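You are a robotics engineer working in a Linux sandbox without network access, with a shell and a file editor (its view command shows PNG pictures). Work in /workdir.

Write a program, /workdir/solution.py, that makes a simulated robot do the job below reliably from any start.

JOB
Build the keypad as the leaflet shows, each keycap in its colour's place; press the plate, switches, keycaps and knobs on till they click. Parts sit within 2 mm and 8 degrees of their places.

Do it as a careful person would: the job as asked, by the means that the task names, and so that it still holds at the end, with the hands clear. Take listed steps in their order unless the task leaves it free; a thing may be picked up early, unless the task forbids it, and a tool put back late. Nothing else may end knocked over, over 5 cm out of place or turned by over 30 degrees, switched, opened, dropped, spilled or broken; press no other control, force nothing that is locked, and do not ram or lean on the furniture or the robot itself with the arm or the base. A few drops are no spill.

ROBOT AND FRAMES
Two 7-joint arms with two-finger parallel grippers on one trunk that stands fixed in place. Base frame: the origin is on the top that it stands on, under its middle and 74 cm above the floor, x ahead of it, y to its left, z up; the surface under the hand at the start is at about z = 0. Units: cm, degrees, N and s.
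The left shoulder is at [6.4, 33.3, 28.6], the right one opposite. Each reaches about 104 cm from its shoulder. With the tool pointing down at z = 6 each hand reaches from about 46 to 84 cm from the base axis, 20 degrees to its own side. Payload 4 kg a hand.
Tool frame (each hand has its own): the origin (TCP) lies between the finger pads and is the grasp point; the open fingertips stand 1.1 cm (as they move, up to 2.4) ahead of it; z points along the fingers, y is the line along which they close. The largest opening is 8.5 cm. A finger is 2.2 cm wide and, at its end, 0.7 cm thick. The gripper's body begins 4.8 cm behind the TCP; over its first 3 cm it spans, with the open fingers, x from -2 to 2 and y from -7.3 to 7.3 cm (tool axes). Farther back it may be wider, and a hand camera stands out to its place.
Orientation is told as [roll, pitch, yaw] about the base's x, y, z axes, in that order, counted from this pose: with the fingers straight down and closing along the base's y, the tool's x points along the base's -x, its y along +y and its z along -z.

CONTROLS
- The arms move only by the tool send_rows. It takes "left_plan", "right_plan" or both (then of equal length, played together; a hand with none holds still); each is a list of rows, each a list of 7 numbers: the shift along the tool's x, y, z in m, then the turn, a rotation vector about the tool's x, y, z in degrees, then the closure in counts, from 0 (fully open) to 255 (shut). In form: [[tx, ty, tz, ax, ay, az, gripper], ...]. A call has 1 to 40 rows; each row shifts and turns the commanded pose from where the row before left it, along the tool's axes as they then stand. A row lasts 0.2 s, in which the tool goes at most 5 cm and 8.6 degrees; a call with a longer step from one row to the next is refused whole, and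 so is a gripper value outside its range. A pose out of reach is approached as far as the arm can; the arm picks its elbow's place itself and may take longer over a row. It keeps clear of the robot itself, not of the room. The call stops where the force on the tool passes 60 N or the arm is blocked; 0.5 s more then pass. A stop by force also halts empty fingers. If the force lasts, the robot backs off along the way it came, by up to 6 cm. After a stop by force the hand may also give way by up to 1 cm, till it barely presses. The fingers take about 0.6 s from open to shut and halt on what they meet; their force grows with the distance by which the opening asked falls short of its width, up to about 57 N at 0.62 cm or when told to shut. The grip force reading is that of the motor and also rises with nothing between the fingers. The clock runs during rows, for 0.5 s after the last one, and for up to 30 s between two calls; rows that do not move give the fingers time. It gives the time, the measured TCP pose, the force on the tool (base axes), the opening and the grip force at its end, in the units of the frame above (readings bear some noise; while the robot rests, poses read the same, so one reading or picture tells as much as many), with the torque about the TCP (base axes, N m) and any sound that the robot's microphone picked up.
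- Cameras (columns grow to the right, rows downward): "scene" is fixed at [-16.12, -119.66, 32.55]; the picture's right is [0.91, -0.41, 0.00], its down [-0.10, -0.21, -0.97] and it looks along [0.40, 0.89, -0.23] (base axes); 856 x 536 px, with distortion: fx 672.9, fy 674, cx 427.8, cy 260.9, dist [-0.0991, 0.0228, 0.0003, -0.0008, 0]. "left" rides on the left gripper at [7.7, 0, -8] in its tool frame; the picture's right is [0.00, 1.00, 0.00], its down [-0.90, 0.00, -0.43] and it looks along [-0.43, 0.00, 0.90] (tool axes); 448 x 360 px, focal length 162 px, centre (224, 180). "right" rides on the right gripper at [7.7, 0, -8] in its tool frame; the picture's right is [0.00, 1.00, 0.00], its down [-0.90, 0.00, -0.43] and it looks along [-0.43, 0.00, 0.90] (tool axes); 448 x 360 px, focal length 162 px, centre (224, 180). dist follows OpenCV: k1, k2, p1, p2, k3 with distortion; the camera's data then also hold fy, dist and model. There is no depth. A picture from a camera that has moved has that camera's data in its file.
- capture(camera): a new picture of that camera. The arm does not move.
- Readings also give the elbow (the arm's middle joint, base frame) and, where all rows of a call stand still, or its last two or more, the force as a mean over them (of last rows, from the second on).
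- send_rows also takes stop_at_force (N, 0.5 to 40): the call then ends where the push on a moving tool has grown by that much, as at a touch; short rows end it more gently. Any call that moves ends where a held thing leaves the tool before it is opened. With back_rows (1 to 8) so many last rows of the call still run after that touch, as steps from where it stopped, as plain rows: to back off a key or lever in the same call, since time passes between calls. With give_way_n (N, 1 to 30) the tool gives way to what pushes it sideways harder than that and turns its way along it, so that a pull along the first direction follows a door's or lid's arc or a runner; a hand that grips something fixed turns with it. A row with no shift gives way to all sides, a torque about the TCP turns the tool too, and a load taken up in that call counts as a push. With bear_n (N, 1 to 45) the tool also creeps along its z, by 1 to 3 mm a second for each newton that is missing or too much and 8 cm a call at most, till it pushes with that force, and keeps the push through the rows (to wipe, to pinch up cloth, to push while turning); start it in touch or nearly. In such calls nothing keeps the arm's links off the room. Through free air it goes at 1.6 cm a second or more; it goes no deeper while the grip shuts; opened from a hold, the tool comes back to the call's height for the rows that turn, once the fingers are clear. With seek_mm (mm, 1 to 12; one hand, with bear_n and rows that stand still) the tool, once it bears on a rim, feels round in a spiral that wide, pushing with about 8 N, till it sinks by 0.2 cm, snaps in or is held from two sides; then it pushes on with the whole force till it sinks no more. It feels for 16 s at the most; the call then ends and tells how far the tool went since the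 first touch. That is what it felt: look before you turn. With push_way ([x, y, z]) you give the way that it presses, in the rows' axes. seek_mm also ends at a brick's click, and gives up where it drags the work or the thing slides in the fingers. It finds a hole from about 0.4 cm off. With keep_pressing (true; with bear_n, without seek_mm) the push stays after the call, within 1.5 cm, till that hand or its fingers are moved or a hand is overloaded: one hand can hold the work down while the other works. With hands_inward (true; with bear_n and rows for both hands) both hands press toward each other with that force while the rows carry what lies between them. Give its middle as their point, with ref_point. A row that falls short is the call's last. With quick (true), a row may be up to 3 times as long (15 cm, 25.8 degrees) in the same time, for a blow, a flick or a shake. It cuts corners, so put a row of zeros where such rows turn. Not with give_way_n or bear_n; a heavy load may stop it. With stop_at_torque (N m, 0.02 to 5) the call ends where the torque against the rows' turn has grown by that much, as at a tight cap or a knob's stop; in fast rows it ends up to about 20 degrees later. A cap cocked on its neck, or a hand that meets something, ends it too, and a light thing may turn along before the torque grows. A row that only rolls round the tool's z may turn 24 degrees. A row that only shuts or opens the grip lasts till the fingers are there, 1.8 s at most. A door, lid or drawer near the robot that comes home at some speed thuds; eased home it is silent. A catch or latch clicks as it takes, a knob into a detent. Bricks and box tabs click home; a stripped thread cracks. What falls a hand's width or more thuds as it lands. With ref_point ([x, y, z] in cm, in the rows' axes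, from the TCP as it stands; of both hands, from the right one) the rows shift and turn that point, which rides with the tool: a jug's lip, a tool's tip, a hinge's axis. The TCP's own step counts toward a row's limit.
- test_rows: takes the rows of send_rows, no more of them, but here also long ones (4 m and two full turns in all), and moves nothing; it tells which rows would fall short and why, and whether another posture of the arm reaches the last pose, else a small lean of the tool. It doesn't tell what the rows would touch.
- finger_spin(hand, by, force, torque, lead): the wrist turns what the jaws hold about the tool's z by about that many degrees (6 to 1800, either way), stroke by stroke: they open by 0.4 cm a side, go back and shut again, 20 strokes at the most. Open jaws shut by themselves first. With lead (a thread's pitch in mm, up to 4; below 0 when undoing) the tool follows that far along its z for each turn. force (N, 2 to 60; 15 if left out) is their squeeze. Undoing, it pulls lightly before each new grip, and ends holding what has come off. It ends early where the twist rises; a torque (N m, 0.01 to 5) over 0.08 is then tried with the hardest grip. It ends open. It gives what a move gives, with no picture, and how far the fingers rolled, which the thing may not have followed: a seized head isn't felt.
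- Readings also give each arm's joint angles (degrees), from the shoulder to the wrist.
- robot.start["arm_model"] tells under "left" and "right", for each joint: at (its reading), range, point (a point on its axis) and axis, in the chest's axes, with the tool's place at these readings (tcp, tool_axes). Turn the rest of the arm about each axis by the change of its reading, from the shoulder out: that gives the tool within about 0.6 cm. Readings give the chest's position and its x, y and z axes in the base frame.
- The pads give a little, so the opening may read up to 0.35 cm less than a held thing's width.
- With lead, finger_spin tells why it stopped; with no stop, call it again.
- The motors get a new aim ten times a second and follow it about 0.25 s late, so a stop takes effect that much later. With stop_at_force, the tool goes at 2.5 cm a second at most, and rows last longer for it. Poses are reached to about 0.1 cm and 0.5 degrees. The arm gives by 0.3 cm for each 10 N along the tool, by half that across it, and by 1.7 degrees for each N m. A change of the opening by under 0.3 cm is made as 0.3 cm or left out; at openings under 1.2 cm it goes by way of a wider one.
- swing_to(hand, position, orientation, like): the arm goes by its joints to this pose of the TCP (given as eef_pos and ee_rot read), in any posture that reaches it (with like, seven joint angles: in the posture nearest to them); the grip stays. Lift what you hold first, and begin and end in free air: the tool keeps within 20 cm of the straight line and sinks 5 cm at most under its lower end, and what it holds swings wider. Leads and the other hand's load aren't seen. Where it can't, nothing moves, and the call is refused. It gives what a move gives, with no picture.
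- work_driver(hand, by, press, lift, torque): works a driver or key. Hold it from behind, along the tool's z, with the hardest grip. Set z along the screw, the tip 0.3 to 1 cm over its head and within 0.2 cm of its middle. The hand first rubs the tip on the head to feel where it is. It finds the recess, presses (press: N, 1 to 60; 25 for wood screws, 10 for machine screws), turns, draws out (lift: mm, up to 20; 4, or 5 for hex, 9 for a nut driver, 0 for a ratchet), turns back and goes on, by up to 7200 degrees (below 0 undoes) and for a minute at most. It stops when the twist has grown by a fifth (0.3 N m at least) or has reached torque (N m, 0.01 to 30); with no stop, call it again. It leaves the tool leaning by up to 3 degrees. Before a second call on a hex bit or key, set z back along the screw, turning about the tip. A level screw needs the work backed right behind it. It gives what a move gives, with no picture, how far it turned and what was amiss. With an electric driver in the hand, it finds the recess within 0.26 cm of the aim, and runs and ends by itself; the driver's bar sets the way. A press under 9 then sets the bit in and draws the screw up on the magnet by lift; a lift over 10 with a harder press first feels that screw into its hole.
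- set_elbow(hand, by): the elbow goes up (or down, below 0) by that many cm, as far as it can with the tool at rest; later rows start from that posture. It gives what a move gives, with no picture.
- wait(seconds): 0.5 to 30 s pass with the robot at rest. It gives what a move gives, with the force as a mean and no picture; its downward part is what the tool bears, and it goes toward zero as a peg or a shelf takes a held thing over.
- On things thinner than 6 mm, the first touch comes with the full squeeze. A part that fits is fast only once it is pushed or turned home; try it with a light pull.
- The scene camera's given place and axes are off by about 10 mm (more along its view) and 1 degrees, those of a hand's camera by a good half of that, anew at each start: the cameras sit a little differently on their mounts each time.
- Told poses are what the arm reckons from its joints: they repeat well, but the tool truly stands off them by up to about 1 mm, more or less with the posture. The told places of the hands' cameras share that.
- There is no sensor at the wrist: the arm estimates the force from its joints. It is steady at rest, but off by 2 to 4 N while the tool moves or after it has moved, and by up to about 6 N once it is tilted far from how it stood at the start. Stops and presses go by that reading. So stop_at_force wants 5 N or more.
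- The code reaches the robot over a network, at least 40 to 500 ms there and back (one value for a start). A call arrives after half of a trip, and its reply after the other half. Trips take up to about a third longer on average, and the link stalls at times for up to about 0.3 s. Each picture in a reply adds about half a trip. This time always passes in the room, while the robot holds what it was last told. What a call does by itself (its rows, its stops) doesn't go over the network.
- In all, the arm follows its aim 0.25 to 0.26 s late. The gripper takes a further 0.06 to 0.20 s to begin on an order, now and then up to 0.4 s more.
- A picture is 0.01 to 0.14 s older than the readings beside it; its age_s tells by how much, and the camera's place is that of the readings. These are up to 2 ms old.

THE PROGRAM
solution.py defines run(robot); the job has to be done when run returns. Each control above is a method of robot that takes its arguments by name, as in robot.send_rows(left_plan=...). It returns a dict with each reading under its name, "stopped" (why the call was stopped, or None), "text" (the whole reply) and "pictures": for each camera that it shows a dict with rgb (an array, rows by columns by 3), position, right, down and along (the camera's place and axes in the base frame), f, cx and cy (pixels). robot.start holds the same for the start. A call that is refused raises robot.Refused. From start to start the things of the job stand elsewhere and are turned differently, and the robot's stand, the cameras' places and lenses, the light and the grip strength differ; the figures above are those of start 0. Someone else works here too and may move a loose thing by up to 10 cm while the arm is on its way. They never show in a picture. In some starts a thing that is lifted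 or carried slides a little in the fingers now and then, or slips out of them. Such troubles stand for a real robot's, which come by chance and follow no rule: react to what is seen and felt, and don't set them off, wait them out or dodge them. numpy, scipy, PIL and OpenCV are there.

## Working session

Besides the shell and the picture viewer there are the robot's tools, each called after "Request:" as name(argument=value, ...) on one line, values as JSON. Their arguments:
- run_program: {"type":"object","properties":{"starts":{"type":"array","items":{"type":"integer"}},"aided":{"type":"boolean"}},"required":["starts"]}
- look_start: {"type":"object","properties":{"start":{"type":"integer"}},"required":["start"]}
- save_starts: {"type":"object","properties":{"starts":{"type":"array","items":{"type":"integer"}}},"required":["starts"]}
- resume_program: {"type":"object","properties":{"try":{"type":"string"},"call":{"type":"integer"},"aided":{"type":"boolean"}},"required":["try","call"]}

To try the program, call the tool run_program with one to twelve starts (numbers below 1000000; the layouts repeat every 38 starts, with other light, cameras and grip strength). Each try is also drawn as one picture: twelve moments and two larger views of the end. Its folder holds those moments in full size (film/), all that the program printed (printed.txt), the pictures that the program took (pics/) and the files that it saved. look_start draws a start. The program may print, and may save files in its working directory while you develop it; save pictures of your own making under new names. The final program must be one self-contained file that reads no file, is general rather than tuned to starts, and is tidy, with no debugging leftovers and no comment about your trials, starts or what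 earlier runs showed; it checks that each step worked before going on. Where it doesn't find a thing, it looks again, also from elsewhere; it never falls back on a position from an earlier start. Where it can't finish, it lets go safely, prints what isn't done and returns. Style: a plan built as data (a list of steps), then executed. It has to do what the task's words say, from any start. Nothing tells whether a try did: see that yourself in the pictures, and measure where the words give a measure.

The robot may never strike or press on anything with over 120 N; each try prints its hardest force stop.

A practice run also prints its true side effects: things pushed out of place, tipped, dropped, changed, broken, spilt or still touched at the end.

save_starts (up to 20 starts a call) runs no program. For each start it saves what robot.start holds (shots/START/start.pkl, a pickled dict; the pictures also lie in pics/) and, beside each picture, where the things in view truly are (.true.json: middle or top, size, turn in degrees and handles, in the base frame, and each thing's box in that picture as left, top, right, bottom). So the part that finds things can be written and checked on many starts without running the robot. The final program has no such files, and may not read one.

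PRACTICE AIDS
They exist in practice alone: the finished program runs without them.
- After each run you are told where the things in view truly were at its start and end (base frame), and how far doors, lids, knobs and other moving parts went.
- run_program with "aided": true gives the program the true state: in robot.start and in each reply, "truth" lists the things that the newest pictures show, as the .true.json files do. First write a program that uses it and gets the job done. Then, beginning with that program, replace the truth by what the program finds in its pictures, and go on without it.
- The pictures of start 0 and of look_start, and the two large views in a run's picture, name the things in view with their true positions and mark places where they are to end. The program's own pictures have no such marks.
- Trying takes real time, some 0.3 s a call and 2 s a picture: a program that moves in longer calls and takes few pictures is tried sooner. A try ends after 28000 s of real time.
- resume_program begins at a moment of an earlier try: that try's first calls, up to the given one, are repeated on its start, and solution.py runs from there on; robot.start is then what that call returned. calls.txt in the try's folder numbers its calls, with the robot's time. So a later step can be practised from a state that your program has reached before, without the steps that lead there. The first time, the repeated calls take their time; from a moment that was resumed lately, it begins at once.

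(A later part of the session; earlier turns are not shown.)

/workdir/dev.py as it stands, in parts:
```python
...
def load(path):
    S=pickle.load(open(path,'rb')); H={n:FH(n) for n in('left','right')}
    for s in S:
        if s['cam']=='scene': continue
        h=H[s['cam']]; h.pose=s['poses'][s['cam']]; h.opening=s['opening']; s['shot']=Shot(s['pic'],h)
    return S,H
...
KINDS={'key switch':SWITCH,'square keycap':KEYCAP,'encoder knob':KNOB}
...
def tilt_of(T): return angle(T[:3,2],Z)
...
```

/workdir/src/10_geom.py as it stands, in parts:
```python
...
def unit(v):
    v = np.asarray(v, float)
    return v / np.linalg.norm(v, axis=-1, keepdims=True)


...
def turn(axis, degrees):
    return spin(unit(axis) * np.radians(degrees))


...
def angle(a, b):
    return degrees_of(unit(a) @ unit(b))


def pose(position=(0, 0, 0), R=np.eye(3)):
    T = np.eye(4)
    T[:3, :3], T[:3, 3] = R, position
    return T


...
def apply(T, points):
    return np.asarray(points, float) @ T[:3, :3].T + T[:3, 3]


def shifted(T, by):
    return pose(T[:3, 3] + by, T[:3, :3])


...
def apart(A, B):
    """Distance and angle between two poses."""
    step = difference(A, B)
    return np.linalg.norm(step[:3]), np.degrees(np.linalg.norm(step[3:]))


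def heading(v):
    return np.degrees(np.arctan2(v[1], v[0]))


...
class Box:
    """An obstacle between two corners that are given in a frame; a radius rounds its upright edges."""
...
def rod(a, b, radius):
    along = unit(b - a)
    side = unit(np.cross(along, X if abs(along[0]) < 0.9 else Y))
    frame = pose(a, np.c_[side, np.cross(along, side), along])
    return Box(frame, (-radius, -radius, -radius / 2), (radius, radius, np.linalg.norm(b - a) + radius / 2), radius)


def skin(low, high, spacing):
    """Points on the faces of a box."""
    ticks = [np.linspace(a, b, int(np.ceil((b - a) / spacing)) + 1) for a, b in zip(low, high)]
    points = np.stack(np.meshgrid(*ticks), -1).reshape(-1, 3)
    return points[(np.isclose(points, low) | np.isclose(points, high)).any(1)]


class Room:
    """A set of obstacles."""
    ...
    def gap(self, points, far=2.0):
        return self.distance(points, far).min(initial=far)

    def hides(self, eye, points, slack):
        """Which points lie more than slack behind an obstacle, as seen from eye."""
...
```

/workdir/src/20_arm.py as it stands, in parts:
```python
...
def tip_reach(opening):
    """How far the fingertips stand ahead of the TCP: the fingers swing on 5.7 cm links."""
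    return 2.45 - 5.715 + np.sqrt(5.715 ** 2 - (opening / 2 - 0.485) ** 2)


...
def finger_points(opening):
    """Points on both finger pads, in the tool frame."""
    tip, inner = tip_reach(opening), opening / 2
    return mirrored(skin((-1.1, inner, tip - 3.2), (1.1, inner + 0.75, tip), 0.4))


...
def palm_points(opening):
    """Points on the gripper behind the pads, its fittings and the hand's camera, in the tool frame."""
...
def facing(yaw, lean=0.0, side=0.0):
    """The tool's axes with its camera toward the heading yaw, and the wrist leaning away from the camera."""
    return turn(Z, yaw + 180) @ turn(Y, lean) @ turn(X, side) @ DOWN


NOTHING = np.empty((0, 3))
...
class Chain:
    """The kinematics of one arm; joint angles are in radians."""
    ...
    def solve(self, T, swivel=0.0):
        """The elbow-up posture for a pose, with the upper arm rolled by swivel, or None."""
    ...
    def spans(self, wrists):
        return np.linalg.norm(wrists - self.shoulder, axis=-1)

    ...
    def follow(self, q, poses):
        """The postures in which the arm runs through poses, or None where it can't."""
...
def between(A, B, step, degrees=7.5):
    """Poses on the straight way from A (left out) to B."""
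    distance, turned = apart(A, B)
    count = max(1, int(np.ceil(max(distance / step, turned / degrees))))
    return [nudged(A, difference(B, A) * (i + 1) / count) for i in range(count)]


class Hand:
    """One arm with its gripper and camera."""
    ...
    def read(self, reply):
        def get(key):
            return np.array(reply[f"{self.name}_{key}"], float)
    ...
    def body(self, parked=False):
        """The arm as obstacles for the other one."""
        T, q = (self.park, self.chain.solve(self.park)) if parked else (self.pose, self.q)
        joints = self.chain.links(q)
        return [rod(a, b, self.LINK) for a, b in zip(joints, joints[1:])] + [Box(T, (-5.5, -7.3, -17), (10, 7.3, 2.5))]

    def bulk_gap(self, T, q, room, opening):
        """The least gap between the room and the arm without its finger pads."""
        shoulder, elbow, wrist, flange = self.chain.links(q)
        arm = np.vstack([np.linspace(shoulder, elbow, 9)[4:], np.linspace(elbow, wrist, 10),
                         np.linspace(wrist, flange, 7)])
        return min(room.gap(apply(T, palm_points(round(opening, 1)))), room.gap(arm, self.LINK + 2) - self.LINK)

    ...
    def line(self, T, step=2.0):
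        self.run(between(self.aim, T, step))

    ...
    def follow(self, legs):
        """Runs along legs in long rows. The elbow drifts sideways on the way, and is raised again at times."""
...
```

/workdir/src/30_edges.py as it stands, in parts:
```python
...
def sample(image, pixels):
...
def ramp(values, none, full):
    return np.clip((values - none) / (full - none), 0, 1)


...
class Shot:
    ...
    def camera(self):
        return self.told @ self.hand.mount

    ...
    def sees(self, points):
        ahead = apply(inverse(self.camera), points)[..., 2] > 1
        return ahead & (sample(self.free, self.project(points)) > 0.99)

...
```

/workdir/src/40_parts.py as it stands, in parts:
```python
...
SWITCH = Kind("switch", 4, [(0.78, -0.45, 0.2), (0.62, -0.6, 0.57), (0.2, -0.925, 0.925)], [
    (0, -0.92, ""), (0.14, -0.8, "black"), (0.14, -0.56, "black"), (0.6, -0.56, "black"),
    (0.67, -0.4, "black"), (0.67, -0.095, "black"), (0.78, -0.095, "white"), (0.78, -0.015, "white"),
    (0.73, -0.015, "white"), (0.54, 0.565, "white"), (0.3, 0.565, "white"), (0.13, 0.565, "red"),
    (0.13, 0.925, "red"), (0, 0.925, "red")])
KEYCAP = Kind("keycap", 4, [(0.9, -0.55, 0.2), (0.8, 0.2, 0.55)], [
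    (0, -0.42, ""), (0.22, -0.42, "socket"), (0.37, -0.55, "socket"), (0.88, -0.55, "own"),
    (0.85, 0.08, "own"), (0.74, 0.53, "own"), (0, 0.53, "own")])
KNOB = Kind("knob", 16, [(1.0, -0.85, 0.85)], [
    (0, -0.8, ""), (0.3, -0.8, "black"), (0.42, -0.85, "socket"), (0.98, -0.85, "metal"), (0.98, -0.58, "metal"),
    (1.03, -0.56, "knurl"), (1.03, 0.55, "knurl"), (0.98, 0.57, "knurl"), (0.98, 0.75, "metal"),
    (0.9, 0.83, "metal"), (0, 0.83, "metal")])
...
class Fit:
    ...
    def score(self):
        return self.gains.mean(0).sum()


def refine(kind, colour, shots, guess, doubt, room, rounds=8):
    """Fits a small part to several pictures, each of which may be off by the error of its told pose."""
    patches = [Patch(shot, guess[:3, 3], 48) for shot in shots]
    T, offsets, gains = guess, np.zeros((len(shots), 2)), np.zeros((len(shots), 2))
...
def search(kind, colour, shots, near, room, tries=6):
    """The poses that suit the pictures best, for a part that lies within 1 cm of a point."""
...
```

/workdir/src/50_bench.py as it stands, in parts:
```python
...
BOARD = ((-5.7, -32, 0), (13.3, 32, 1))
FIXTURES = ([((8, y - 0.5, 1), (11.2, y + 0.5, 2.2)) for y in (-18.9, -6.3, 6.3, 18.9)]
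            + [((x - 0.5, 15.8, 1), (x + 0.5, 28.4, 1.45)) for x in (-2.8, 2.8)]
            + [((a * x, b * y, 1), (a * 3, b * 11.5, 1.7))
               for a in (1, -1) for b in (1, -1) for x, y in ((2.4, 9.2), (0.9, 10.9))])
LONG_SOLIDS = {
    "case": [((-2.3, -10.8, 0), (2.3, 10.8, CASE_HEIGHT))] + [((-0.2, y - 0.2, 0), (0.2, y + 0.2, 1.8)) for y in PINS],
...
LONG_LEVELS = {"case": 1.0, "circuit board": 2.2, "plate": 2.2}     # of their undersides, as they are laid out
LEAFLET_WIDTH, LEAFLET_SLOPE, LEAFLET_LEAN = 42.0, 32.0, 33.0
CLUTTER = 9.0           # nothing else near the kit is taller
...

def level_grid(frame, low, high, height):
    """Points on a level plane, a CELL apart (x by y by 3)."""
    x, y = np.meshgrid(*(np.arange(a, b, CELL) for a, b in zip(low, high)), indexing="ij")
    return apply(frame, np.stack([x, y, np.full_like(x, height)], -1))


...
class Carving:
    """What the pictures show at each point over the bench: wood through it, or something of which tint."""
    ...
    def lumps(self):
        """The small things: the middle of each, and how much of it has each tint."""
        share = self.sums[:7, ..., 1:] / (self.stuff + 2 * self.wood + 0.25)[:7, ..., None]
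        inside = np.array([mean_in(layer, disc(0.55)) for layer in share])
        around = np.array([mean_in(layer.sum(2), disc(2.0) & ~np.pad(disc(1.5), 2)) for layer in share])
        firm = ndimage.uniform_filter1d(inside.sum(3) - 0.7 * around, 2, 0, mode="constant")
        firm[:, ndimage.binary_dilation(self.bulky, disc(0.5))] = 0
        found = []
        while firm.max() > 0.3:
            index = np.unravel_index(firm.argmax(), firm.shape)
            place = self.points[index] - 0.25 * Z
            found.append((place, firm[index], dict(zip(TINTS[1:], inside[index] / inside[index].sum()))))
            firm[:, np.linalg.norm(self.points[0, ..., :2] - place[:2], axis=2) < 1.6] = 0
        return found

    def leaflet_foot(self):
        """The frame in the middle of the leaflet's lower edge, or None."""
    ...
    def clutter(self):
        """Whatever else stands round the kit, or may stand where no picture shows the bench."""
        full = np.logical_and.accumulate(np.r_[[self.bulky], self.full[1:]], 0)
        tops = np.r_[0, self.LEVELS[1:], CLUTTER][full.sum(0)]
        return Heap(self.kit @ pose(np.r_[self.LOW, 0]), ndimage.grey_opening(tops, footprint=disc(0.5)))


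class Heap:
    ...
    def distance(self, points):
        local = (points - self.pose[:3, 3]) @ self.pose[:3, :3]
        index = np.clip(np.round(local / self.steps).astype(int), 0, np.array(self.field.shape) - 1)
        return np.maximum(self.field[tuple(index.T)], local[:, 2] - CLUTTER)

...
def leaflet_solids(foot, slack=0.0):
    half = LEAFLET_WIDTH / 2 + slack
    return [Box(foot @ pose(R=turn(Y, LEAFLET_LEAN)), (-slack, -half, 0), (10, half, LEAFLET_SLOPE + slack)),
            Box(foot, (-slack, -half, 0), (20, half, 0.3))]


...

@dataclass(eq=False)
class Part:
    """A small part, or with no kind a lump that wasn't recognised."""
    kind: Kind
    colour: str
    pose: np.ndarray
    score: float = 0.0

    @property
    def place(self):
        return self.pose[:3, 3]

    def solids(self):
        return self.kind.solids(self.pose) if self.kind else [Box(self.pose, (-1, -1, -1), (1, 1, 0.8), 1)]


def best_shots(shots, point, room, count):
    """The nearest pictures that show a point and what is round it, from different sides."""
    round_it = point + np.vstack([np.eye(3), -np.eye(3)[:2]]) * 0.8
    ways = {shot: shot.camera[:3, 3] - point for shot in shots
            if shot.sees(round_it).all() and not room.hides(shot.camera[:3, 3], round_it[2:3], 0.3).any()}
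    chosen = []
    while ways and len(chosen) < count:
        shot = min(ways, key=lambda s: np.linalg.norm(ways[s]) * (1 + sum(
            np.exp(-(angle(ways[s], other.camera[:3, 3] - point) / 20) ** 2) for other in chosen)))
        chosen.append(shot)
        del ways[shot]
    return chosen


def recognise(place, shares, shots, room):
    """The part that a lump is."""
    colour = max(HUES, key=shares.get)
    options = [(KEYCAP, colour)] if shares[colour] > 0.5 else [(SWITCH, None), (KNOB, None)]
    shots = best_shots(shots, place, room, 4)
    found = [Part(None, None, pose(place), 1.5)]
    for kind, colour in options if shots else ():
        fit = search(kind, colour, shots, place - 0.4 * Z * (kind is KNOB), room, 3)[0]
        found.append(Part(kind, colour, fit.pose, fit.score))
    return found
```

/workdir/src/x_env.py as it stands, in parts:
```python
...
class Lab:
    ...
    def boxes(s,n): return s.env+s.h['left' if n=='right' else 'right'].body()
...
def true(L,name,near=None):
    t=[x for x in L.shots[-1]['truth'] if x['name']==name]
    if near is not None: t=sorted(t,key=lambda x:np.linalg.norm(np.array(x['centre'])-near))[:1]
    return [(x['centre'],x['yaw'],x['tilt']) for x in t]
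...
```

```bash
cd /workdir && python3 - <<'E'
s=open('src/50_bench.py').read()
old=s[s.index('LONG_SOLIDS = {'):s.index('LEAFLET_WIDTH, LEAFLET_SLOPE')]
s=s.replace(old,'')
s=s.replace('''def level_grid(frame''','''class Slab:
    """The shape of a long part, as boxes. level is the height of its underside as the kit is laid out."""

    def __init__(self, name, level, blocks):
        self.name, self.level, self.blocks = name, level, blocks
        self.points = np.vstack([skin(low, high, 0.8) for low, high in blocks])

    def solids(self, T, slack=0.0):
        return [Box(T, np.subtract(low, slack), np.add(high, slack)) for low, high in self.blocks]


CASE = Slab("case", 1.0, [((-2.3, -10.8, 0), (2.3, 10.8, CASE_HEIGHT))] + [
    ((-0.2, y - 0.2, 0), (0.2, y + 0.2, 1.8)) for y in PINS])
CIRCUIT_BOARD = Slab("circuit board", 2.2, [((-2.3, -10.7, 0), (2.3, 10.7, BOARD_HEIGHT))] + [
    ((-half, y - half, 0), (half, y + half, top)) for y in SHAFTS for half, top in ((0.65, 0.85), (0.36, 2.6))])
PLATE = Slab("plate", 2.2, [((-2.3, -10.8, 0), (2.3, 10.8, PLATE_HEIGHT))])


def level_grid(frame''',1)
s=s.replace('''        while firm.max() > 0.3:''','''        while firm.max() > 0.45:''')
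s=s.replace('''found.append((place, firm[index], dict(zip''','''found.append((place, dict(zip''')
s=s[:s.index('@dataclass(eq=False)\nclass Part:')]+'''@dataclass(eq=False)
class Part:
    """A part of the keypad, or with no kind a lump that wasn't recognised."""
    kind: object
    colour: str
    pose: np.ndarray
    failures: list = field(default_factory=list)        # the tool's poses in grasps that came to nothing

    @property
    def place(self):
        return self.pose[:3, 3]

    @property
    def tilt(self):
        return angle(self.pose[:3, 2], Z)

    def solids(self, slack=0.0):
        return self.kind.solids(self.pose, slack) if self.kind else [Box(self.pose, (-0.9, -0.9, -1), (0.9, 0.9, 0.6), 0.9)]


def best_shots(shots, point, room, count):
    """The nearest pictures that show a point and what is round it, from different sides."""
    round_it = point + np.vstack([np.eye(3), -np.eye(3)[:2]]) * 0.8
    ways = {shot: shot.camera[:3, 3] - point for shot in shots
            if shot.sees(round_it).all() and not room.hides(shot.camera[:3, 3], round_it[2:3], 0.3).any()}
    chosen = []
    while ways and len(chosen) < count:
        shot = min(ways, key=lambda s: np.linalg.norm(ways[s]) * (1 + sum(
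            np.exp(-(angle(ways[s], other.camera[:3, 3] - point) / 20) ** 2) for other in chosen)))
        chosen.append(shot)
        del ways[shot]
    return chosen


def recognise(options, place, shots, room, tries):
    """The part that the pictures show at a place, of the kinds and colours that it may have, or None."""
    fits = [(search(kind, colour, shots, place, room, tries)[0], kind, colour) for kind, colour in options if shots]
    fits = [(fit.score, Part(kind, colour, fit.pose)) for fit, kind, colour in fits if fit.convincing]
    return max(fits, key=lambda fit: fit[0])[1] if fits else None


def around(frame, low, high, top, far=150):
    """Four boxes round a rectangle."""
    return [Box(frame, (*a, 0), (*b, top)) for a, b in (
        ((-far, -far), (low[0], far)), ((high[0], -far), (far, far)),
        ((-far, -far), (far, low[1])), ((-far, high[1]), (far, far)))]


class Bench:
    """What is known of the things on the bench."""

    LYING = 3.0         # no small part that lies about is taller

    def __init__(self, shoulders):
        self.top = Box(np.eye(4), (-100, -150, -10), (100, 150, 0))
        self.stand = [Box(pose(shoulder * (1, 1, 0)), (-5, -5, 0), (5, 5, 34), 5) for shoulder in shoulders] + [
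            Box(np.eye(4), (-13, -6.5, 0), (7.5, 6.5, 13)), rod(12 * Z, 80 * Z - 16 * X, 2.5)]
        self.others = [Box(np.eye(4), (-100, -150, 0), (100, 150, 21)), Box(np.eye(4), (45, -150, 0), (100, 150, 60))]
        self.kit = self.keypad = None   # keypad is the pose of the case
        self.board, self.fixtures, self.leaflet = [], [], []
        self.loose = []                 # the parts that lie about
        self.fitted = []                # the parts of the keypad, with their poses in its frame

    def lay_out(self, poses):
        """Takes the poses of the long parts. What stands round the kit stays unknown."""
        self.keypad = poses[CASE.name]
        self.kit = pose(self.keypad[:3, 3] * (1, 1, 0), turn(Z, heading(self.keypad[:3, 0])))
        self.fitted = [Part(CASE, None, np.eye(4))]
        self.loose = [Part(kind, None, poses[kind.name]) for kind in (CIRCUIT_BOARD, PLATE)]
        self.board, self.fixtures = [Box(self.kit, *BOARD)], [Box(self.kit, *box) for box in FIXTURES]
        self.leaflet = [solid for y in (-7, 7) for solid in leaflet_solids(self.kit @ pose((BOARD[1][0], y, 0)), 0.5)]
        self.others = [Box(self.kit, (Carving.HIGH[0], -150, 0), (100, 150, 60)), *around(self.kit, *BOARD, CLUTTER)]

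    def carve(self, shots, hidden):
        parts = self.built() + [part for part in self.loose if isinstance(part.kind, Slab)]
        grey = [solid for part in parts if part.kind in (CASE, PLATE) for solid in part.solids()]
        green = [solid for part in parts if part.kind is CIRCUIT_BOARD for solid in part.solids()]
        small = [solid for part in parts if isinstance(part.kind, Kind) for solid in part.solids()]
        return Carving(self.kit, shots, self.fixtures + grey, green, hidden + small)

    def map_out(self, shots):
        """Finds the leaflet and what else stands round the kit. Gives the frame at the leaflet's foot, or None."""
        foot = self.carve(shots, []).leaflet_foot()
        if foot is not None:
            self.leaflet = leaflet_solids(foot, 0.3)
            self.others = [self.others[0], self.carve(shots, self.leaflet).clutter(),
                           *around(self.kit, Carving.LOW, Carving.HIGH, CLUTTER)]
        return foot

    def take_stock(self, shots):
        """Adds the small parts that the pictures show and that aren't known yet."""
        self.loose = [part for part in self.loose if part.kind or not best_shots(shots, part.place, self.blinds(), 1)]
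        room, known = self.blinds(), Room(self.stand + self.leaflet)
        for place, shares in self.carve(shots, self.leaflet).lumps():
            if known.gap(place) < 1.0 or room.gap(place) < -0.2 or self.nearest(place) < 1.2:
                continue
            colour = max(HUES, key=shares.get)
            options = [(KEYCAP, colour)] * (shares[colour] > 0.3) + [(SWITCH, None), (KNOB, None)] * (
                shares[colour] < 0.6 or colour == "red")
            part = recognise(options, place - 0.2 * Z, best_shots(shots, place, room, 4), room, 3)
            if part and self.nearest(part.place) > 1.4:
                self.loose.append(part)
            elif self.nearest(place) > 2.2:
                self.loose.append(Part(None, colour if shares[colour] > 0.3 else None, pose(place)))

    def nearest(self, place):
        """How far the nearest known small part lies from a place."""
        return min((np.linalg.norm((part.place - place)[:2]) for part in self.loose if not isinstance(part.kind, Slab)),
                   default=np.inf)

    def built(self):
        return [Part(part.kind, part.colour, self.keypad @ part.pose) for part in self.fitted]

    def standing(self):
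        """All that rises from the bench and the kit's board, but for the loose parts."""
        return self.stand + self.others + self.fixtures + self.leaflet + [
            solid for part in self.built() for solid in part.solids()]

    def solids(self, without=None, slack=0.0):
        return [self.top] + self.board + self.standing() + [
            solid for part in self.loose if part is not without for solid in part.solids(slack)]

    def blinds(self):
        """What may hide a small part."""
        return Room([self.top] + self.board + self.stand + self.fixtures + self.leaflet + [
            solid for part in self.built() + [part for part in self.loose if isinstance(part.kind, Slab)]
            for solid in part.solids()])

    def blankets(self):
        """Covers over all that may lie about and over the keypad, for the hands to travel above."""
        covers = [Box(np.eye(4), (-100, -150, 0), (100, 150, self.LYING))]
        if self.fitted:
            top = max(part.place[2] + part.kind.points[:, 2].max() for part in self.fitted)
            covers.append(Box(self.keypad, (-2.4, -10.9, 0), (2.4, 10.9, top)))
        return covers

    def spots(self, without):
        """The freest places on the kit's board, for laying a part down."""
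        places = level_grid(self.kit, np.add(BOARD[0][:2], 2.5), np.subtract(BOARD[1][:2], 2.5), BOARD[1][2])
        places = places[::2, ::2].reshape(-1, 3)
        others = Room(self.solids(without)[2:])
        free = np.minimum(others.distance(places + 0.4 * Z, 4.0), others.distance(places + 5 * Z, 8.0) / 2)
        spots = []
        while free.max() > 2.0 and len(spots) < 14:
            spots.append(places[free.argmax()])
            free[np.linalg.norm(places - spots[-1], axis=1) < 4] = 0
        return spots
'''
open('src/50_bench.py','w').write(s)
p=open('src/40_parts.py').read()
p=p.replace('''        return self.gains.mean(0).sum()
''','''        return self.gains.mean(0).sum()

    @property
    def convincing(self):
        return self.score > 2.2 and self.gains[:, 0].mean() > 1.2
''')
open('src/40_parts.py','w').write(p)
E
cat > src/60_grasps.py <<'E'


# ---------------------------------------------------------------- how to take a part, and where to bring it

CLEARANCE = 0.1         # the least gap between a pad and anything else
LEANS = range(-175, 181, 5)


def plane_grid(xs, zs):
    return np.stack(np.meshgrid(xs, zs), -1).reshape(-1, 2)


def pad_axes(lean):
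    """The tool's x and z in the x-z plane of a part, as columns."""
    return facing(0, lean)[::2, ::2]


@dataclass(eq=False)
class Hold:
    """How the fingers take a kind of part. They close along the y of a frame that is the part's own, rolled."""
    width: float
    asked: float            # the opening that is asked of the fingers
    face: tuple             # the half length, bottom and top of the strip on each side on which a pad bears
    rolls: range
    home: float             # its height over the case's underside, when it is fitted
    slack: float            # how far over that the fingers may have to let it go
    caught: float           # if it stops higher than that over its home, it has missed its seat
    rests: tuple = ()       # each tilt at which it lies still, with the tilts from which it falls to it

    @functools.lru_cache(None)
    def grips(self, lean):
        """Where the middle of the fingertips may stand (x, z) with the tool at a lean, and the cost of each place."""
        half, low, high = self.face
        long = half > 2
        face = plane_grid(np.linspace(-half, half, 217 if long else 17), np.linspace(low, high, 5))
        tips = plane_grid(np.arange(-7, 7.1, 0.5) if long else np.arange(-1.6, 1.61, 0.1), np.arange(-1.3, 1.31, 0.05))
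        local = (face - tips[:, None]) @ pad_axes(lean)
        covered = ramp(np.abs(local[..., 0]), 1.1, 0.98) * ramp(local[..., 1], 0, -0.12)
        share = covered.mean(1) * max(1, half / 1.1)
        off_centre = np.abs(covered @ face[:, 0] / (covered.sum(1) + 1e-9)) / half
        depth = -local[..., 1].min(1)
        good = share > 0.22
        return tips[good], (1.6 * (1 - np.sqrt(share)) + (1.5 if long else 0.5) * off_centre + 0.03 * depth)[good]

    def tool(self, lean, tips):
        """The tool's pose in the rolled frame."""
        R = facing(0, lean)
        return pose(np.array([tips[0], 0, tips[1]]) - R[:, 2] * tip_reach(self.width), R)


HOLDS = {
    CIRCUIT_BOARD: Hold(4.4, 4.0, (10.7, 0.0, BOARD_HEIGHT), range(90, 360, 180), CASE_HEIGHT, 0.22, 0.42),
    PLATE: Hold(4.6, 4.2, (10.8, 0.15, PLATE_HEIGHT), range(90, 360, 180), CASE_HEIGHT + BOARD_HEIGHT, 0.02, 0.32),
    SWITCH: Hold(1.52, 1.3, (0.78, -0.095, -0.015), range(0, 360, 90), 1.975, 0.3, 0.7, (
        (31, (31, 20, 40)), (0, (0,)), (75, (75, 65, 82)), (110, (110, 100)), (136, (136,)))),
    KEYCAP: Hold(1.8, 1.2, (0.88, -0.5, 0.3), range(0, 360, 90), 3.08, 0.0, 0.32, (
        (0, (0, 15, 30, 40)), (93, (93, 80, 100)), (113, (113,)), (180, (180,)))),
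    KNOB: Hold(2.0, 1.2, (0.3, -0.55, 0.55), range(0, 360, 30), 3.4, 0.0, 0.8, (
        (0, (0, 15, 28)), (90, (90, 78, 102)), (180, (180,))))}


class Section:
    """The room for the pads on both sides of a part, in the plane across their closing line."""

    STEP = 0.2
    OUTLINE = np.vstack([plane_grid(np.linspace(-1.1, 1.1, 9), [0]), plane_grid([-1.1, 1.1], -np.arange(0.3, 3.3, 0.3))])

    def __init__(self, frame, hold, opening, room):
        self.hold = hold
        self.low = -np.array([min(hold.face[0], 6) + 5.6, 5.0])
        xs, zs = (np.arange(low, -low + self.STEP, self.STEP) for low in self.low)
        ys = np.linspace(hold.width / 2, opening / 2 + 0.75, 5)
        points = np.stack(np.meshgrid(xs, np.r_[ys, -ys], zs, indexing="ij"), -1)
        self.gaps = np.float32(room.distance(apply(frame, points), 0.6).min(1).T)

    @functools.lru_cache(256)
    def blocked(self, lean):
        """For each of the hold's grips at a lean: infinite where the pads have no room, else 0."""
        tips, _ = self.hold.grips(lean)
        if not len(tips):
            return np.zeros(0)
        outlines = tips[:, None] + self.OUTLINE @ pad_axes(lean).T
        return np.where(sample(self.gaps, (outlines - self.low) / self.STEP).min(1) >= CLEARANCE, 0, np.inf)


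def hover(T, opening, blankets, load=NOTHING):
    """T, lifted over the blankets; the pads keep to their planes."""
    up = unit(Z - T[2, 1] * T[:3, 1])
    points = apply(T, np.vstack([finger_points(round(opening, 1)), palm_points(round(opening, 1)), load]))
    lift = max(1.5, (Bench.LYING + 0.6 - points[:, 2].min()) / up[2])
    while lift < 15 and blankets.gap(points + lift * up) < 0.55:
        lift += 0.25
    return shifted(T, lift * up)


def standing(kind, tilt):
    """The pose of a part that is tipped about its y and touches the level plane through the origin."""
    R = turn(Y, tilt)
    return pose(-Z * (kind.points @ R[2]).min(), R)


@dataclass(eq=False)
class Goal:
    """Where a part may be let go: in the pose release on any of the sites. Then it comes to lie in the pose rest."""
    sites: list
    release: np.ndarray
    rest: np.ndarray            # None for its place in the keypad
    section: Section
    costs: dict                 # of each lean that it allows


@dataclass
class Move:
    """A way to take a part and to bring it somewhere."""
    hand: Hand
    opening: float
    start: np.ndarray           # the part's pose, rolled as the grip has it
    grip: np.ndarray            # the tool's pose in the part's frame
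    goal: np.ndarray
    rest: np.ndarray            # None where the goal is its place in the keypad


class Planner:
    """Finds the moves that bring a loose part to its place in the keypad, by way of the bench where it has to."""

    CARES = ((1.1, 0.3), (0.6, 0.03))       # how much wider than a part the fingers open, and the berth of loose things

    def __init__(self, bench, hands, part, home):
        """hands are in the order of preference."""
        self.bench, self.hands, self.part, self.home, self.hold = bench, hands, part, home, HOLDS[part.kind]
        self.blankets = Room(bench.blankets())
        self.rooms = {(hand, berth): Room(bench.solids(part, berth) + other.body(parked=True))
                      for hand, other in (hands, hands[::-1]) for _, berth in self.CARES}
        self.budget = 40        # of poses on the bench from which to plan on

    def workable(self, hand, T, opening, berth, spare=0.0):
        """Whether a hand can come down to T and stand there, with some of its reach to spare."""
        room, span = self.rooms[hand, berth], hand.chain.spans(T[:3, 3] - hand.chain.hand * T[:3, 2])
        if not Chain.SPAN[0] + spare < span < Chain.SPAN[1] - spare:
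            return False
        if room.gap(apply(T, palm_points(round(opening, 1))), 0.3) < 0.25:
            return False
        q = hand.chain.solve(T)
        if q is None or hand.bulk_gap(T, q, room, opening) < 0.25:
            return False
        way = between(T, hover(T, opening, self.blankets), 0.8)
        postures = hand.chain.follow(q, way)
        return postures is not None and hand.chain.solve(way[-1]) is not None and all(
            hand.bulk_gap(A, posture, room, opening) > 0.2
            and room.gap(apply(A, finger_points(round(opening, 1)))) > CLEARANCE / 2 for A, posture in zip(way, postures))

    @functools.cached_property
    def seats(self):
        """The goals in the keypad. The camera is on the upper side, so that it looks down along the part."""
        hold, room = self.hold, self.rooms[self.hands[0], self.CARES[1][1]]
        best = 0 if isinstance(self.part.kind, Slab) else 22
        costs = {lean: 0.012 * abs(lean - best) for lean in range(0 if best else -10, 46, 5)}
        sites = [self.home @ pose(R=turn(Z, roll)) for roll in (hold.rolls if self.part.kind is KNOB else (90, 270))]
        return [Goal([site], np.eye(4), None, Section(shifted(site, Z * (hold.slack + CLEARANCE)), hold,
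                                                      hold.width + 0.8, room), costs) for site in sites]

    @functools.cached_property
    def stages(self):
        """The goals on the kit's board."""
        spots = sorted(self.bench.spots(self.part), key=lambda spot: np.linalg.norm(spot - self.part.place))
        sites = [pose(spot, self.bench.kit[:3, :3] @ turn(Z, yaw))
                 for yaws in ((90, 270), (60, 120, 240, 300), (0, 180, 30, 150, 210, 330)) for spot in spots for yaw in yaws]
        floor, goals = Room([self.bench.top]), []
        for (rest, tilts), sign, drop in itertools.product(self.hold.rests, (1, -1), (0.0, 0.2, 0.4)):
            for tilt in tilts if sign > 0 else [tilt for tilt in tilts if 0 < tilt < 180]:
                release = shifted(standing(self.part.kind, sign * tilt), drop * Z)
                cost = 1.5 * (rest > 40) + 1.5 * (rest > 100) + 1.2 * drop + 0.008 * abs(tilt - rest)
                leans = {lean: (lean - sign * tilt + 180) % 360 - 180 for lean in LEANS}
                goals.append(Goal(sites, release, standing(self.part.kind, sign * rest),
                                  Section(release, self.hold, self.hold.width + 0.8, floor),
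                                  {lean: cost + 0.004 * abs(slant) for lean, slant in leans.items() if -40 <= slant <= 60}))
        return goals

    def ideas(self, T, goals, opening, berth):
        """The grips on the part in pose T that leave the pads room there and at a goal, the best first."""
        found = []
        for roll in self.hold.rolls:
            start = T @ pose(R=turn(Z, roll))
            if abs(start[2, 1]) > 0.75:
                continue
            section = Section(start, self.hold, opening, self.rooms[self.hands[0], berth])
            for lean in LEANS:
                slant = angle(start[:3, :3] @ facing(0, lean)[:, 2], -Z)
                for goal in [goal for goal in goals if lean in goal.costs] if slant < 64 else ():
                    tips, costs = self.hold.grips(lean)
                    costs = costs + section.blocked(lean) + goal.section.blocked(lean)
                    if np.isfinite(costs).any():
                        grip = self.hold.tool(lean, tips[costs.argmin()])
                        failed = sum(np.all(np.less(apart(start @ grip, old), (3, 20))) for old in self.part.failures)
                        found.append((costs.min() + goal.costs[lean] + 0.004 * slant + 0.6 * failed, start, grip, goal))
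        return found

    def moves(self, T, goals):
        """The workable moves from pose T, the best first."""
        for play, berth in self.CARES:
            opening, rated, taken, tried = self.hold.width + play, [], {}, set()
            for (cost, start, grip, goal), hand in itertools.product(self.ideas(T, goals, opening, berth), self.hands):
                if goal.rest is None:
                    seated = goal.sites[0] @ grip
                    cost += 0.04 * max(hand.chain.spans(seated[:3, 3] - hand.chain.hand * seated[:3, 2]) - 66, 0)
                rated.append((cost + 0.1 * self.hands.index(hand), hand, start, grip, goal))
            for _, hand, start, grip, goal in sorted(rated, key=lambda idea: idea[0]):
                key = (hand, *np.round(start @ grip, 1).ravel())
                if key not in taken:
                    taken[key] = self.workable(hand, start @ grip, opening, berth)
                for site in goal.sites if taken[key] else ():
                    end = site @ goal.release
                    key = (hand, goal.rest is None or round(goal.rest[2, 0], 1), *np.round(site[:3, 3]),
                           *np.round((end @ grip)[:3, :3], 1).ravel())
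                    if key not in tried and self.workable(hand, end @ grip, self.hold.width + 0.8, berth, 1.0):
                        yield Move(hand, opening, start, grip, end, None if goal.rest is None else site @ goal.rest)
                    tried.add(key)

    def direct(self, T):
        return next(self.moves(T, self.seats), None)

    def first_move(self, T, detours=3):
        """The first move of a whole way from pose T into the keypad, or None."""
        move, hopeless = self.direct(T), []
        if move or not detours:
            return move
        for move in self.moves(T, self.stages):
            if any(np.all(np.less(apart(move.rest, other), (1, 10))) for other in hopeless):
                continue
            self.budget -= 1
            if self.first_move(move.rest, 0 if move.rest[2, 2] > 0.7 else detours - 1):
                return move
            hopeless.append(move.rest)
            if self.budget <= 0:
                break
        return None
E
cat > t25.py <<'E'
from dev import *
import json
from multiprocessing import Pool
cv2.setNumThreads(1)
class R: pass
PARKS={'left':pose((29,17,26),facing(90)),'right':pose((14,-68,26),facing(0))}
def world(st):
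    r=R(); r.start=pickle.load(open('shots/%d/start.pkl'%st,'rb'))
    hands=[Hand(r,n,PARKS[n]) for n in('right','left')]
    b=Bench([h.chain.shoulder for h in hands]); dy=5 if st==33 else 0
    b.lay_out({'case':pose((21.7,-43+dy,1)),'circuit board':pose((31.3,-30.4+dy,2.2)),'plate':pose((31.3,-55.6+dy,2.2))})
    T={}
    for f in glob.glob('shots/%d/pics/*.true.json'%st):
        d=json.load(open(f))
        for t in (d if isinstance(d,list) else d['things']): T[t['name'],tuple(t['centre'])]=t
    lf=[t for t in T.values() if t['name']=='keypad leaflet'][0]
    b.leaflet=leaflet_solids(pose((35.4,lf['centre'][1],0)),.3)
    K=pose((0,dy,0))
    b.others=[b.others[0],*around(b.kit,Carving.LOW,Carving.HIGH,CLUTTER),Box(K,(15.2,-92,0),(31.5,-79.2,7.8))]
    rng=np.random.default_rng(st); board=Room([b.top]+b.board+b.fixtures)
    for t in T.values():
        if t['name'] in KINDS:
            k=KINDS[t['name']]; c=np.array(t['centre']); tilt=t.get('tilt',0) or 0
            opts=[pose(c,turn(Z,t['yaw']+a)@turn(X,tilt)@turn(Z,ro)) for a in(0,90,180,270) for ro in((0,) if tilt in(0,31,75,90,93,107,113,118,136,180) else (0,15,30,45,60,75))]
            g=np.array([board.gap(apply(P,k.points)) for P in opts]); ok=np.flatnonzero(g>min(g.max()-.05,-.15))
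            P=opts[rng.choice(ok)]
            if k is KNOB: P=level_roll(P)
            b.loose.append(Part(k,None,P))
    return b,hands
def level_roll(P):
    return P@pose(R=turn(Z,heading(P[2,:2]))) if abs(P[2,2])<.99 else P
def desc(m):
    a=m.start@m.grip; g=m.goal@m.grip
    f=lambda T:'y%d l%d s%d'%(heading(T[:3,0]),np.degrees(np.arcsin(T[2,0])),np.degrees(np.arcsin(T[2,1])))
    return '%s o%.1f [%s]->[%s]%s'%(m.hand.name[0],m.opening,f(a),f(g),'' if m.rest is None else ' at %s rel %d rest %d drop %.1f'%(m.rest[:2,3].round(),tilt_of(m.goal),tilt_of(m.rest),apply(m.goal,KK[0].points)[:,2].min()-1))
KK=[None]
def job(st):
    b,hands=world(st); o=[]; t0=time.time(); ntr=0; rng=np.random.default_rng(st)
    steps=[(CIRCUIT_BOARD,0),(PLATE,0)]+[(SWITCH,y) for y in KEYS]+[(KEYCAP,y) for y in KEYS]+[(KNOB,y) for y in SHAFTS]
    for kind,y in steps:
        KK[0]=kind
        local=pose((0,y,HOLDS[kind].home)); C=[p for p in b.loose if p.kind is kind]
        if kind is KEYCAP and C: C=[C[rng.integers(len(C))]]
        if C:
            t=time.time(); PL=[Planner(b,hands,p,b.keypad@local) for p in sorted(C,key=lambda p:p.tilt)]
            pl=next((pl for pl in PL if pl.direct(pl.part.pose)),None) or next((pl for pl in PL if pl.first_move(pl.part.pose)),None)
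            if pl is None: o.append('  FAIL %s %s'%(kind.name,[(p.place.round(1).tolist(),round(p.tilt)) for p in C])); p=C[0]
            else:
                p=pl.part; line='  %s %s tilt %d y%.0f: '%(kind.name[:6],p.place[:2].round(1),p.tilt,y); n=0
                while 1:
                    m=Planner(b,hands,p,b.keypad@local).first_move(p.pose)
                    if m is None or n>4: line+='LOST'; break
                    line+=desc(m)+' | '
                    if m.rest is None: break
                    p.pose=m.rest; n+=1
                ntr+=n
                if V or n>1 or 'LOST' in line: o.append(line+'%.0fs'%(time.time()-t))
            b.loose.remove(p)
        b.fitted.append(Part(kind,None,local))
    return '\n'.join(['%d: transfers %d, %.0fs'%(st,ntr,time.time()-t0)]+o)
V=sys.argv[1]=='v'
if __name__=='__main__':
    for r in Pool(2).imap(job,[int(a) for a in sys.argv[2:]] or range(38)): print(r,flush=True)
E
export OMP_NUM_THREADS=1 OPENBLAS_NUM_THREADS=1; time ./py t25.py v 0 5
```

```text
0: transfers 4, 127s
  circui [ 31.3 -30.4] tilt 0 y0: l o5.5 [y-90 l14 s0]->[y-90 l14 s0] | 2s
  plate [ 31.3 -55.6] tilt 0 y0: l o5.7 [y-90 l39 s0]->[y-90 l39 s0] | 2s
  switch [22.6 -8.4] tilt 0 y5: l o2.6 [y-70 l9 s0]->[y-90 l10 s0] | 1s
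  switch [ 18.9 -29.4] tilt 0 y3: l o2.6 [y118 l10 s0]->[y-90 l10 s0] | 1s
  switch [ 33.1 -15.6] tilt 0 y1: l o2.6 [y-19 l10 s0]->[y-90 l10 s0] | 1s
  switch [ 26.3 -18.1] tilt 0 y-1: l o2.6 [y19 l14 s0]->[y-90 l14 s0] | 1s
  keycap [ 16.7 -73.8] tilt 0 y5: r o2.9 [y-77 l0 s0]->[y89 l0 s0] at [ 26. -58.] rel 0 rest 0 drop 0.0 | l o2.9 [y-90 l45 s0]->[y-90 l45 s0] | 34s
  keycap [ 28.3 -41. ] tilt 0 y3: l o2.9 [y-111 l14 s0]->[y-90 l14 s0] | 1s
  keycap [ 27.2 -66.4] tilt 0 y1: r o2.9 [y-36 l0 s0]->[y89 l0 s0] at [ 26. -58.] rel 0 rest 0 drop 0.0 | l o2.9 [y-90 l45 s0]->[y-90 l45 s0] | 52s
  keycap [ 16.5 -49.7] tilt 0 y-1: r o2.9 [y-68 l-10 s0]->[y-90 l-10 s0] at [ 19. -62.] rel 0 rest 0 drop 0.0 | r o2.9 [y0 l20 s0]->[y89 l20 s0] | 14s
  keycap [ 14.2 -68. ] tilt 93 y-3: r o2.9 [y-74 l-3 s0]->[y0 l60 s0] at [ 26. -59.] rel 29 rest 0 drop 0.0 | r o2.9 [y0 l20 s0]->[y89 l20 s0] | 9s
  keycap [ 16.6 -45.6] tilt 0 y-5: l o2.9 [y-109 l25 s0]->[y-90 l25 s0] | 1s
  knob [32.2 -9.3] tilt 0 y8: l o3.1 [y76 l20 s0]->[y-90 l20 s0] | 3s
  FAIL knob [([23.9, -76.8, 1.0], 90)]multiprocessing.pool.RemoteTraceback: 
"""
Traceback (most recent call last):
  File "/workdir/t25.py", line 38, in job
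    b,hands=world(st); o=[]; t0=time.time(); ntr=0; rng=np.random.default_rng(st)
            ~~~~~^^^^
  File "/workdir/t25.py", line 16, in world
    lf=[t for t in T.values() if t['name']=='keypad leaflet'][0]
       ~~~~~~~~~~~~~~~~~~~~~~~~~~~~~~~~~~~~~~~~~~~~~~~~~~~~~~^^^
IndexError: list index out of range
"""

The above exception was the direct cause of the following exception:

Traceback (most recent call last):
  File "/workdir/t25.py", line 63, in <module>
    for r in Pool(2).imap(job,[int(a) for a in sys.argv[2:]] or range(38)): print(r,flush=True)
             ~~~~~~~~~~~~^^^^^^^^^^^^^^^^^^^^^^^^^^^^^^^^^^^^^^^^^^^^^^^^^
IndexError: list index out of range

real	2m8.384s
user	1m49.866s
sys	0m0.686s
```

```bash
cd /workdir && sed -i "s|lf=\[t for t in T.values() if t\['name'\]=='keypad leaflet'\]\[0\]|lf=([t for t in T.values() if t['name']=='keypad leaflet']+[{'centre':(0,-43.3+dy)}])[0]|" t25.py && cat > t26.py <<'E'
import sys; sys.argv=['','v']
from t25 import *
b,hands=world(0)
for h in hands[:1]: print(np.degrees(h.chain.low),np.degrees(h.chain.high),h.chain.hand)
for h,yaw in ((hands[0],90),(hands[0],270),(hands[1],270),(hands[1],90)):
  for y in (8.2,5.25,1.05,-5.25,-8.2):
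    line='%s yaw %d y %5.1f: '%(h.name,yaw,y)
    for lean in range(-45,50,5):
        R_=facing(yaw,lean); T=pose(np.array([21.7,-43+y,3.9])-R_[:,2]*2.4,R_); sp=h.chain.spans(T[:3,3]-h.chain.hand*T[:3,2])
        q=h.chain.solve(T)
        line+=' .' if not 25.3<sp<72.6 else ' x' if q is None else ' s' if not 26.3<sp<71.6 else ' #'
    print(line)
h=hands[0]; h.chain.comfortable=lambda q:True
for lean in (25,30,35,40,45):
    R_=facing(90,lean); T=pose(np.array([21.7,-43+5.25,3.9])-R_[:,2]*2.4,R_); q=h.chain.solve(T); print(lean,h.chain.spans(T[:3,3]-h.chain.hand*T[:3,2]),None if q is None else np.degrees(q))
E
./py t26.py
```

```text
[-175. -126. -175.    2. -175. -117. -175.] [175. 126. 175. 145. 175. 117. 175.] 30.950027463638868
right yaw 90 y   8.2:  # . . . . . . . . . . . . . . . x x x
right yaw 90 y   5.2:  . . . . . . . . . . . . . . . x x x x
right yaw 90 y   1.1:  . . . . . . . . . . . . . x x x x x x
right yaw 90 y  -5.2:  . . . . . . . . . . s # # # x x x x x
right yaw 90 y  -8.2:  . . . . . . . . . s # # # # x x x x x
right yaw 270 y   8.2:  # # s . . . . . . . . . . . . . . . x
right yaw 270 y   5.2:  # # # # . . . . . . . . . . . . . . .
right yaw 270 y   1.1:  # # # # # # . . . . . . . . . . . . .
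right yaw 270 y  -5.2:  # # # # # # # # s . . . . . . . . . .
right yaw 270 y  -8.2:  # # # # # # # # # s . . . . . . . . .
left yaw 270 y   8.2:  . . . . . . . . . # # # # # # # x # #
left yaw 270 y   5.2:  . . . . . . . . . . # # # # # # # # #
left yaw 270 y   1.1:  . . . . . . . . . . . # # # # # # # #
left yaw 270 y  -5.2:  . . . . . . . . . . . . . s # # # # #
left yaw 270 y  -8.2:  . . . . . . . . . . . . . . s # # # #
left yaw 90 y   8.2:  # # x # # # # # x x . . . . . . . . .
left yaw 90 y   5.2:  # # # # # # # x x . . . . . . . . . .
left yaw 90 y   1.1:  # # # # # # # x . . . . . . . . . . .
left yaw 90 y  -5.2:  # # # # # x . . . . . . . . . . . . .
left yaw 90 y  -8.2:  # # # # s . . . . . . . . . . . . . .
25 25.14878030011788 [-50.51  29.21   0.   143.51 -31.5   30.95 170.99]
30 26.893529205313126 [-54.05  32.71   0.   140.32 -30.07  35.86 173.02]
35 28.700216858400324 [-56.94  36.4    0.   137.03 -28.7   40.65 174.51]
40 30.545348930306073 [-59.31  40.23   0.   133.66 -27.46  45.35 175.63]
45 32.40952998463828 [-61.25  44.16   0.   130.24 -26.37  49.97 176.49]
```

```bash
cd /workdir && cat > t26.py <<'E'
import sys; sys.argv=['','v']
from t25 import *
b,hands=world(0)
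h=hands[0]; h.chain.comfortable=lambda q:True
for y,lean in ((5.25,30),(5.25,35),(1.05,25),(-1.05,25),(-5.25,25)):
  for sw in (-30,-15,0,15,30):
    R_=facing(90,lean); T=pose(np.array([21.7,-43+y,3.9])-R_[:,2]*2.4,R_); q=h.chain.solve(T,sw); print(y,lean,sw,None if q is None else np.degrees(q).round())
E
./py t26.py; grep -n "" runs/013_start0/calls.txt | sed -n 1,12p | cut -c1-200
```

```text
5.25 30 -30 [ -32.   35.   30.  141.  -45.   46. -167.]
5.25 30 -15 [ -43.   33.   15.  141.  -38.   41. -176.]
5.25 30 0 [-54.  33.   0. 140. -30.  36. 173.]
5.25 30 15 [-65.  34. -15. 140. -19.  32. 159.]
5.25 30 30 [-76.  37. -30. 140.  -4.  30. 142.]
5.25 35 -30 [ -35.   39.   30.  138.  -43.   52. -165.]
5.25 35 -15 [ -46.   37.   15.  137.  -37.   46. -174.]
5.25 35 0 [-57.  36.   0. 137. -29.  41. 175.]
5.25 35 15 [-68.  38. -15. 137. -18.  37. 161.]
5.25 35 30 [-79.  41. -30. 136.  -4.  35. 144.]
1.05 25 -30 [ -34.   33.   30.  138.  -40.   44. -170.]
1.05 25 -15 [-45.  31.  15. 138. -33.  39. 180.]
1.05 25 0 [-56.  30.   0. 138. -24.  36. 168.]
1.05 25 15 [-67.  32. -15. 137. -13.  33. 155.]
1.05 25 30 [-78.  35. -30. 137.   2.  32. 139.]
-1.05 25 -30 [ -36.   33.   30.  135.  -38.   46. -171.]
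-1.05 25 -15 [-47.  32.  15. 135. -30.  41. 179.]
-1.05 25 0 [-58.  31.   0. 134. -21.  38. 168.]
-1.05 25 15 [-70.  32. -15. 134. -10.  36. 155.]
-1.05 25 30 [-81.  36. -30. 134.   3.  35. 139.]
-5.25 25 -30 [ -40.   36.   30.  129.  -34.   50. -172.]
-5.25 25 -15 [-51.  33.  15. 128. -26.  46. 178.]
-5.25 25 0 [-62.  33.   0. 128. -17.  43. 167.]
-5.25 25 15 [-73.  34. -15. 127.  -6.  41. 155.]
-5.25 25 30 [-84.  37. -30. 127.   6.  41. 141.]
1:1 8.9 s send_rows
2:2 9.8 s send_rows
3:3 11.2 s send_rows
4:4 13.5 s send_rows
5:5 17.5 s send_rows
6:6 18.5 s send_rows
7:7 19.5 s send_rows
8:8 20.6 s send_rows
9:9 24.2 s send_rows
10:10 25.2 s send_rows
11:11 26.4 s send_rows
12:12 27.5 s send_rows
```

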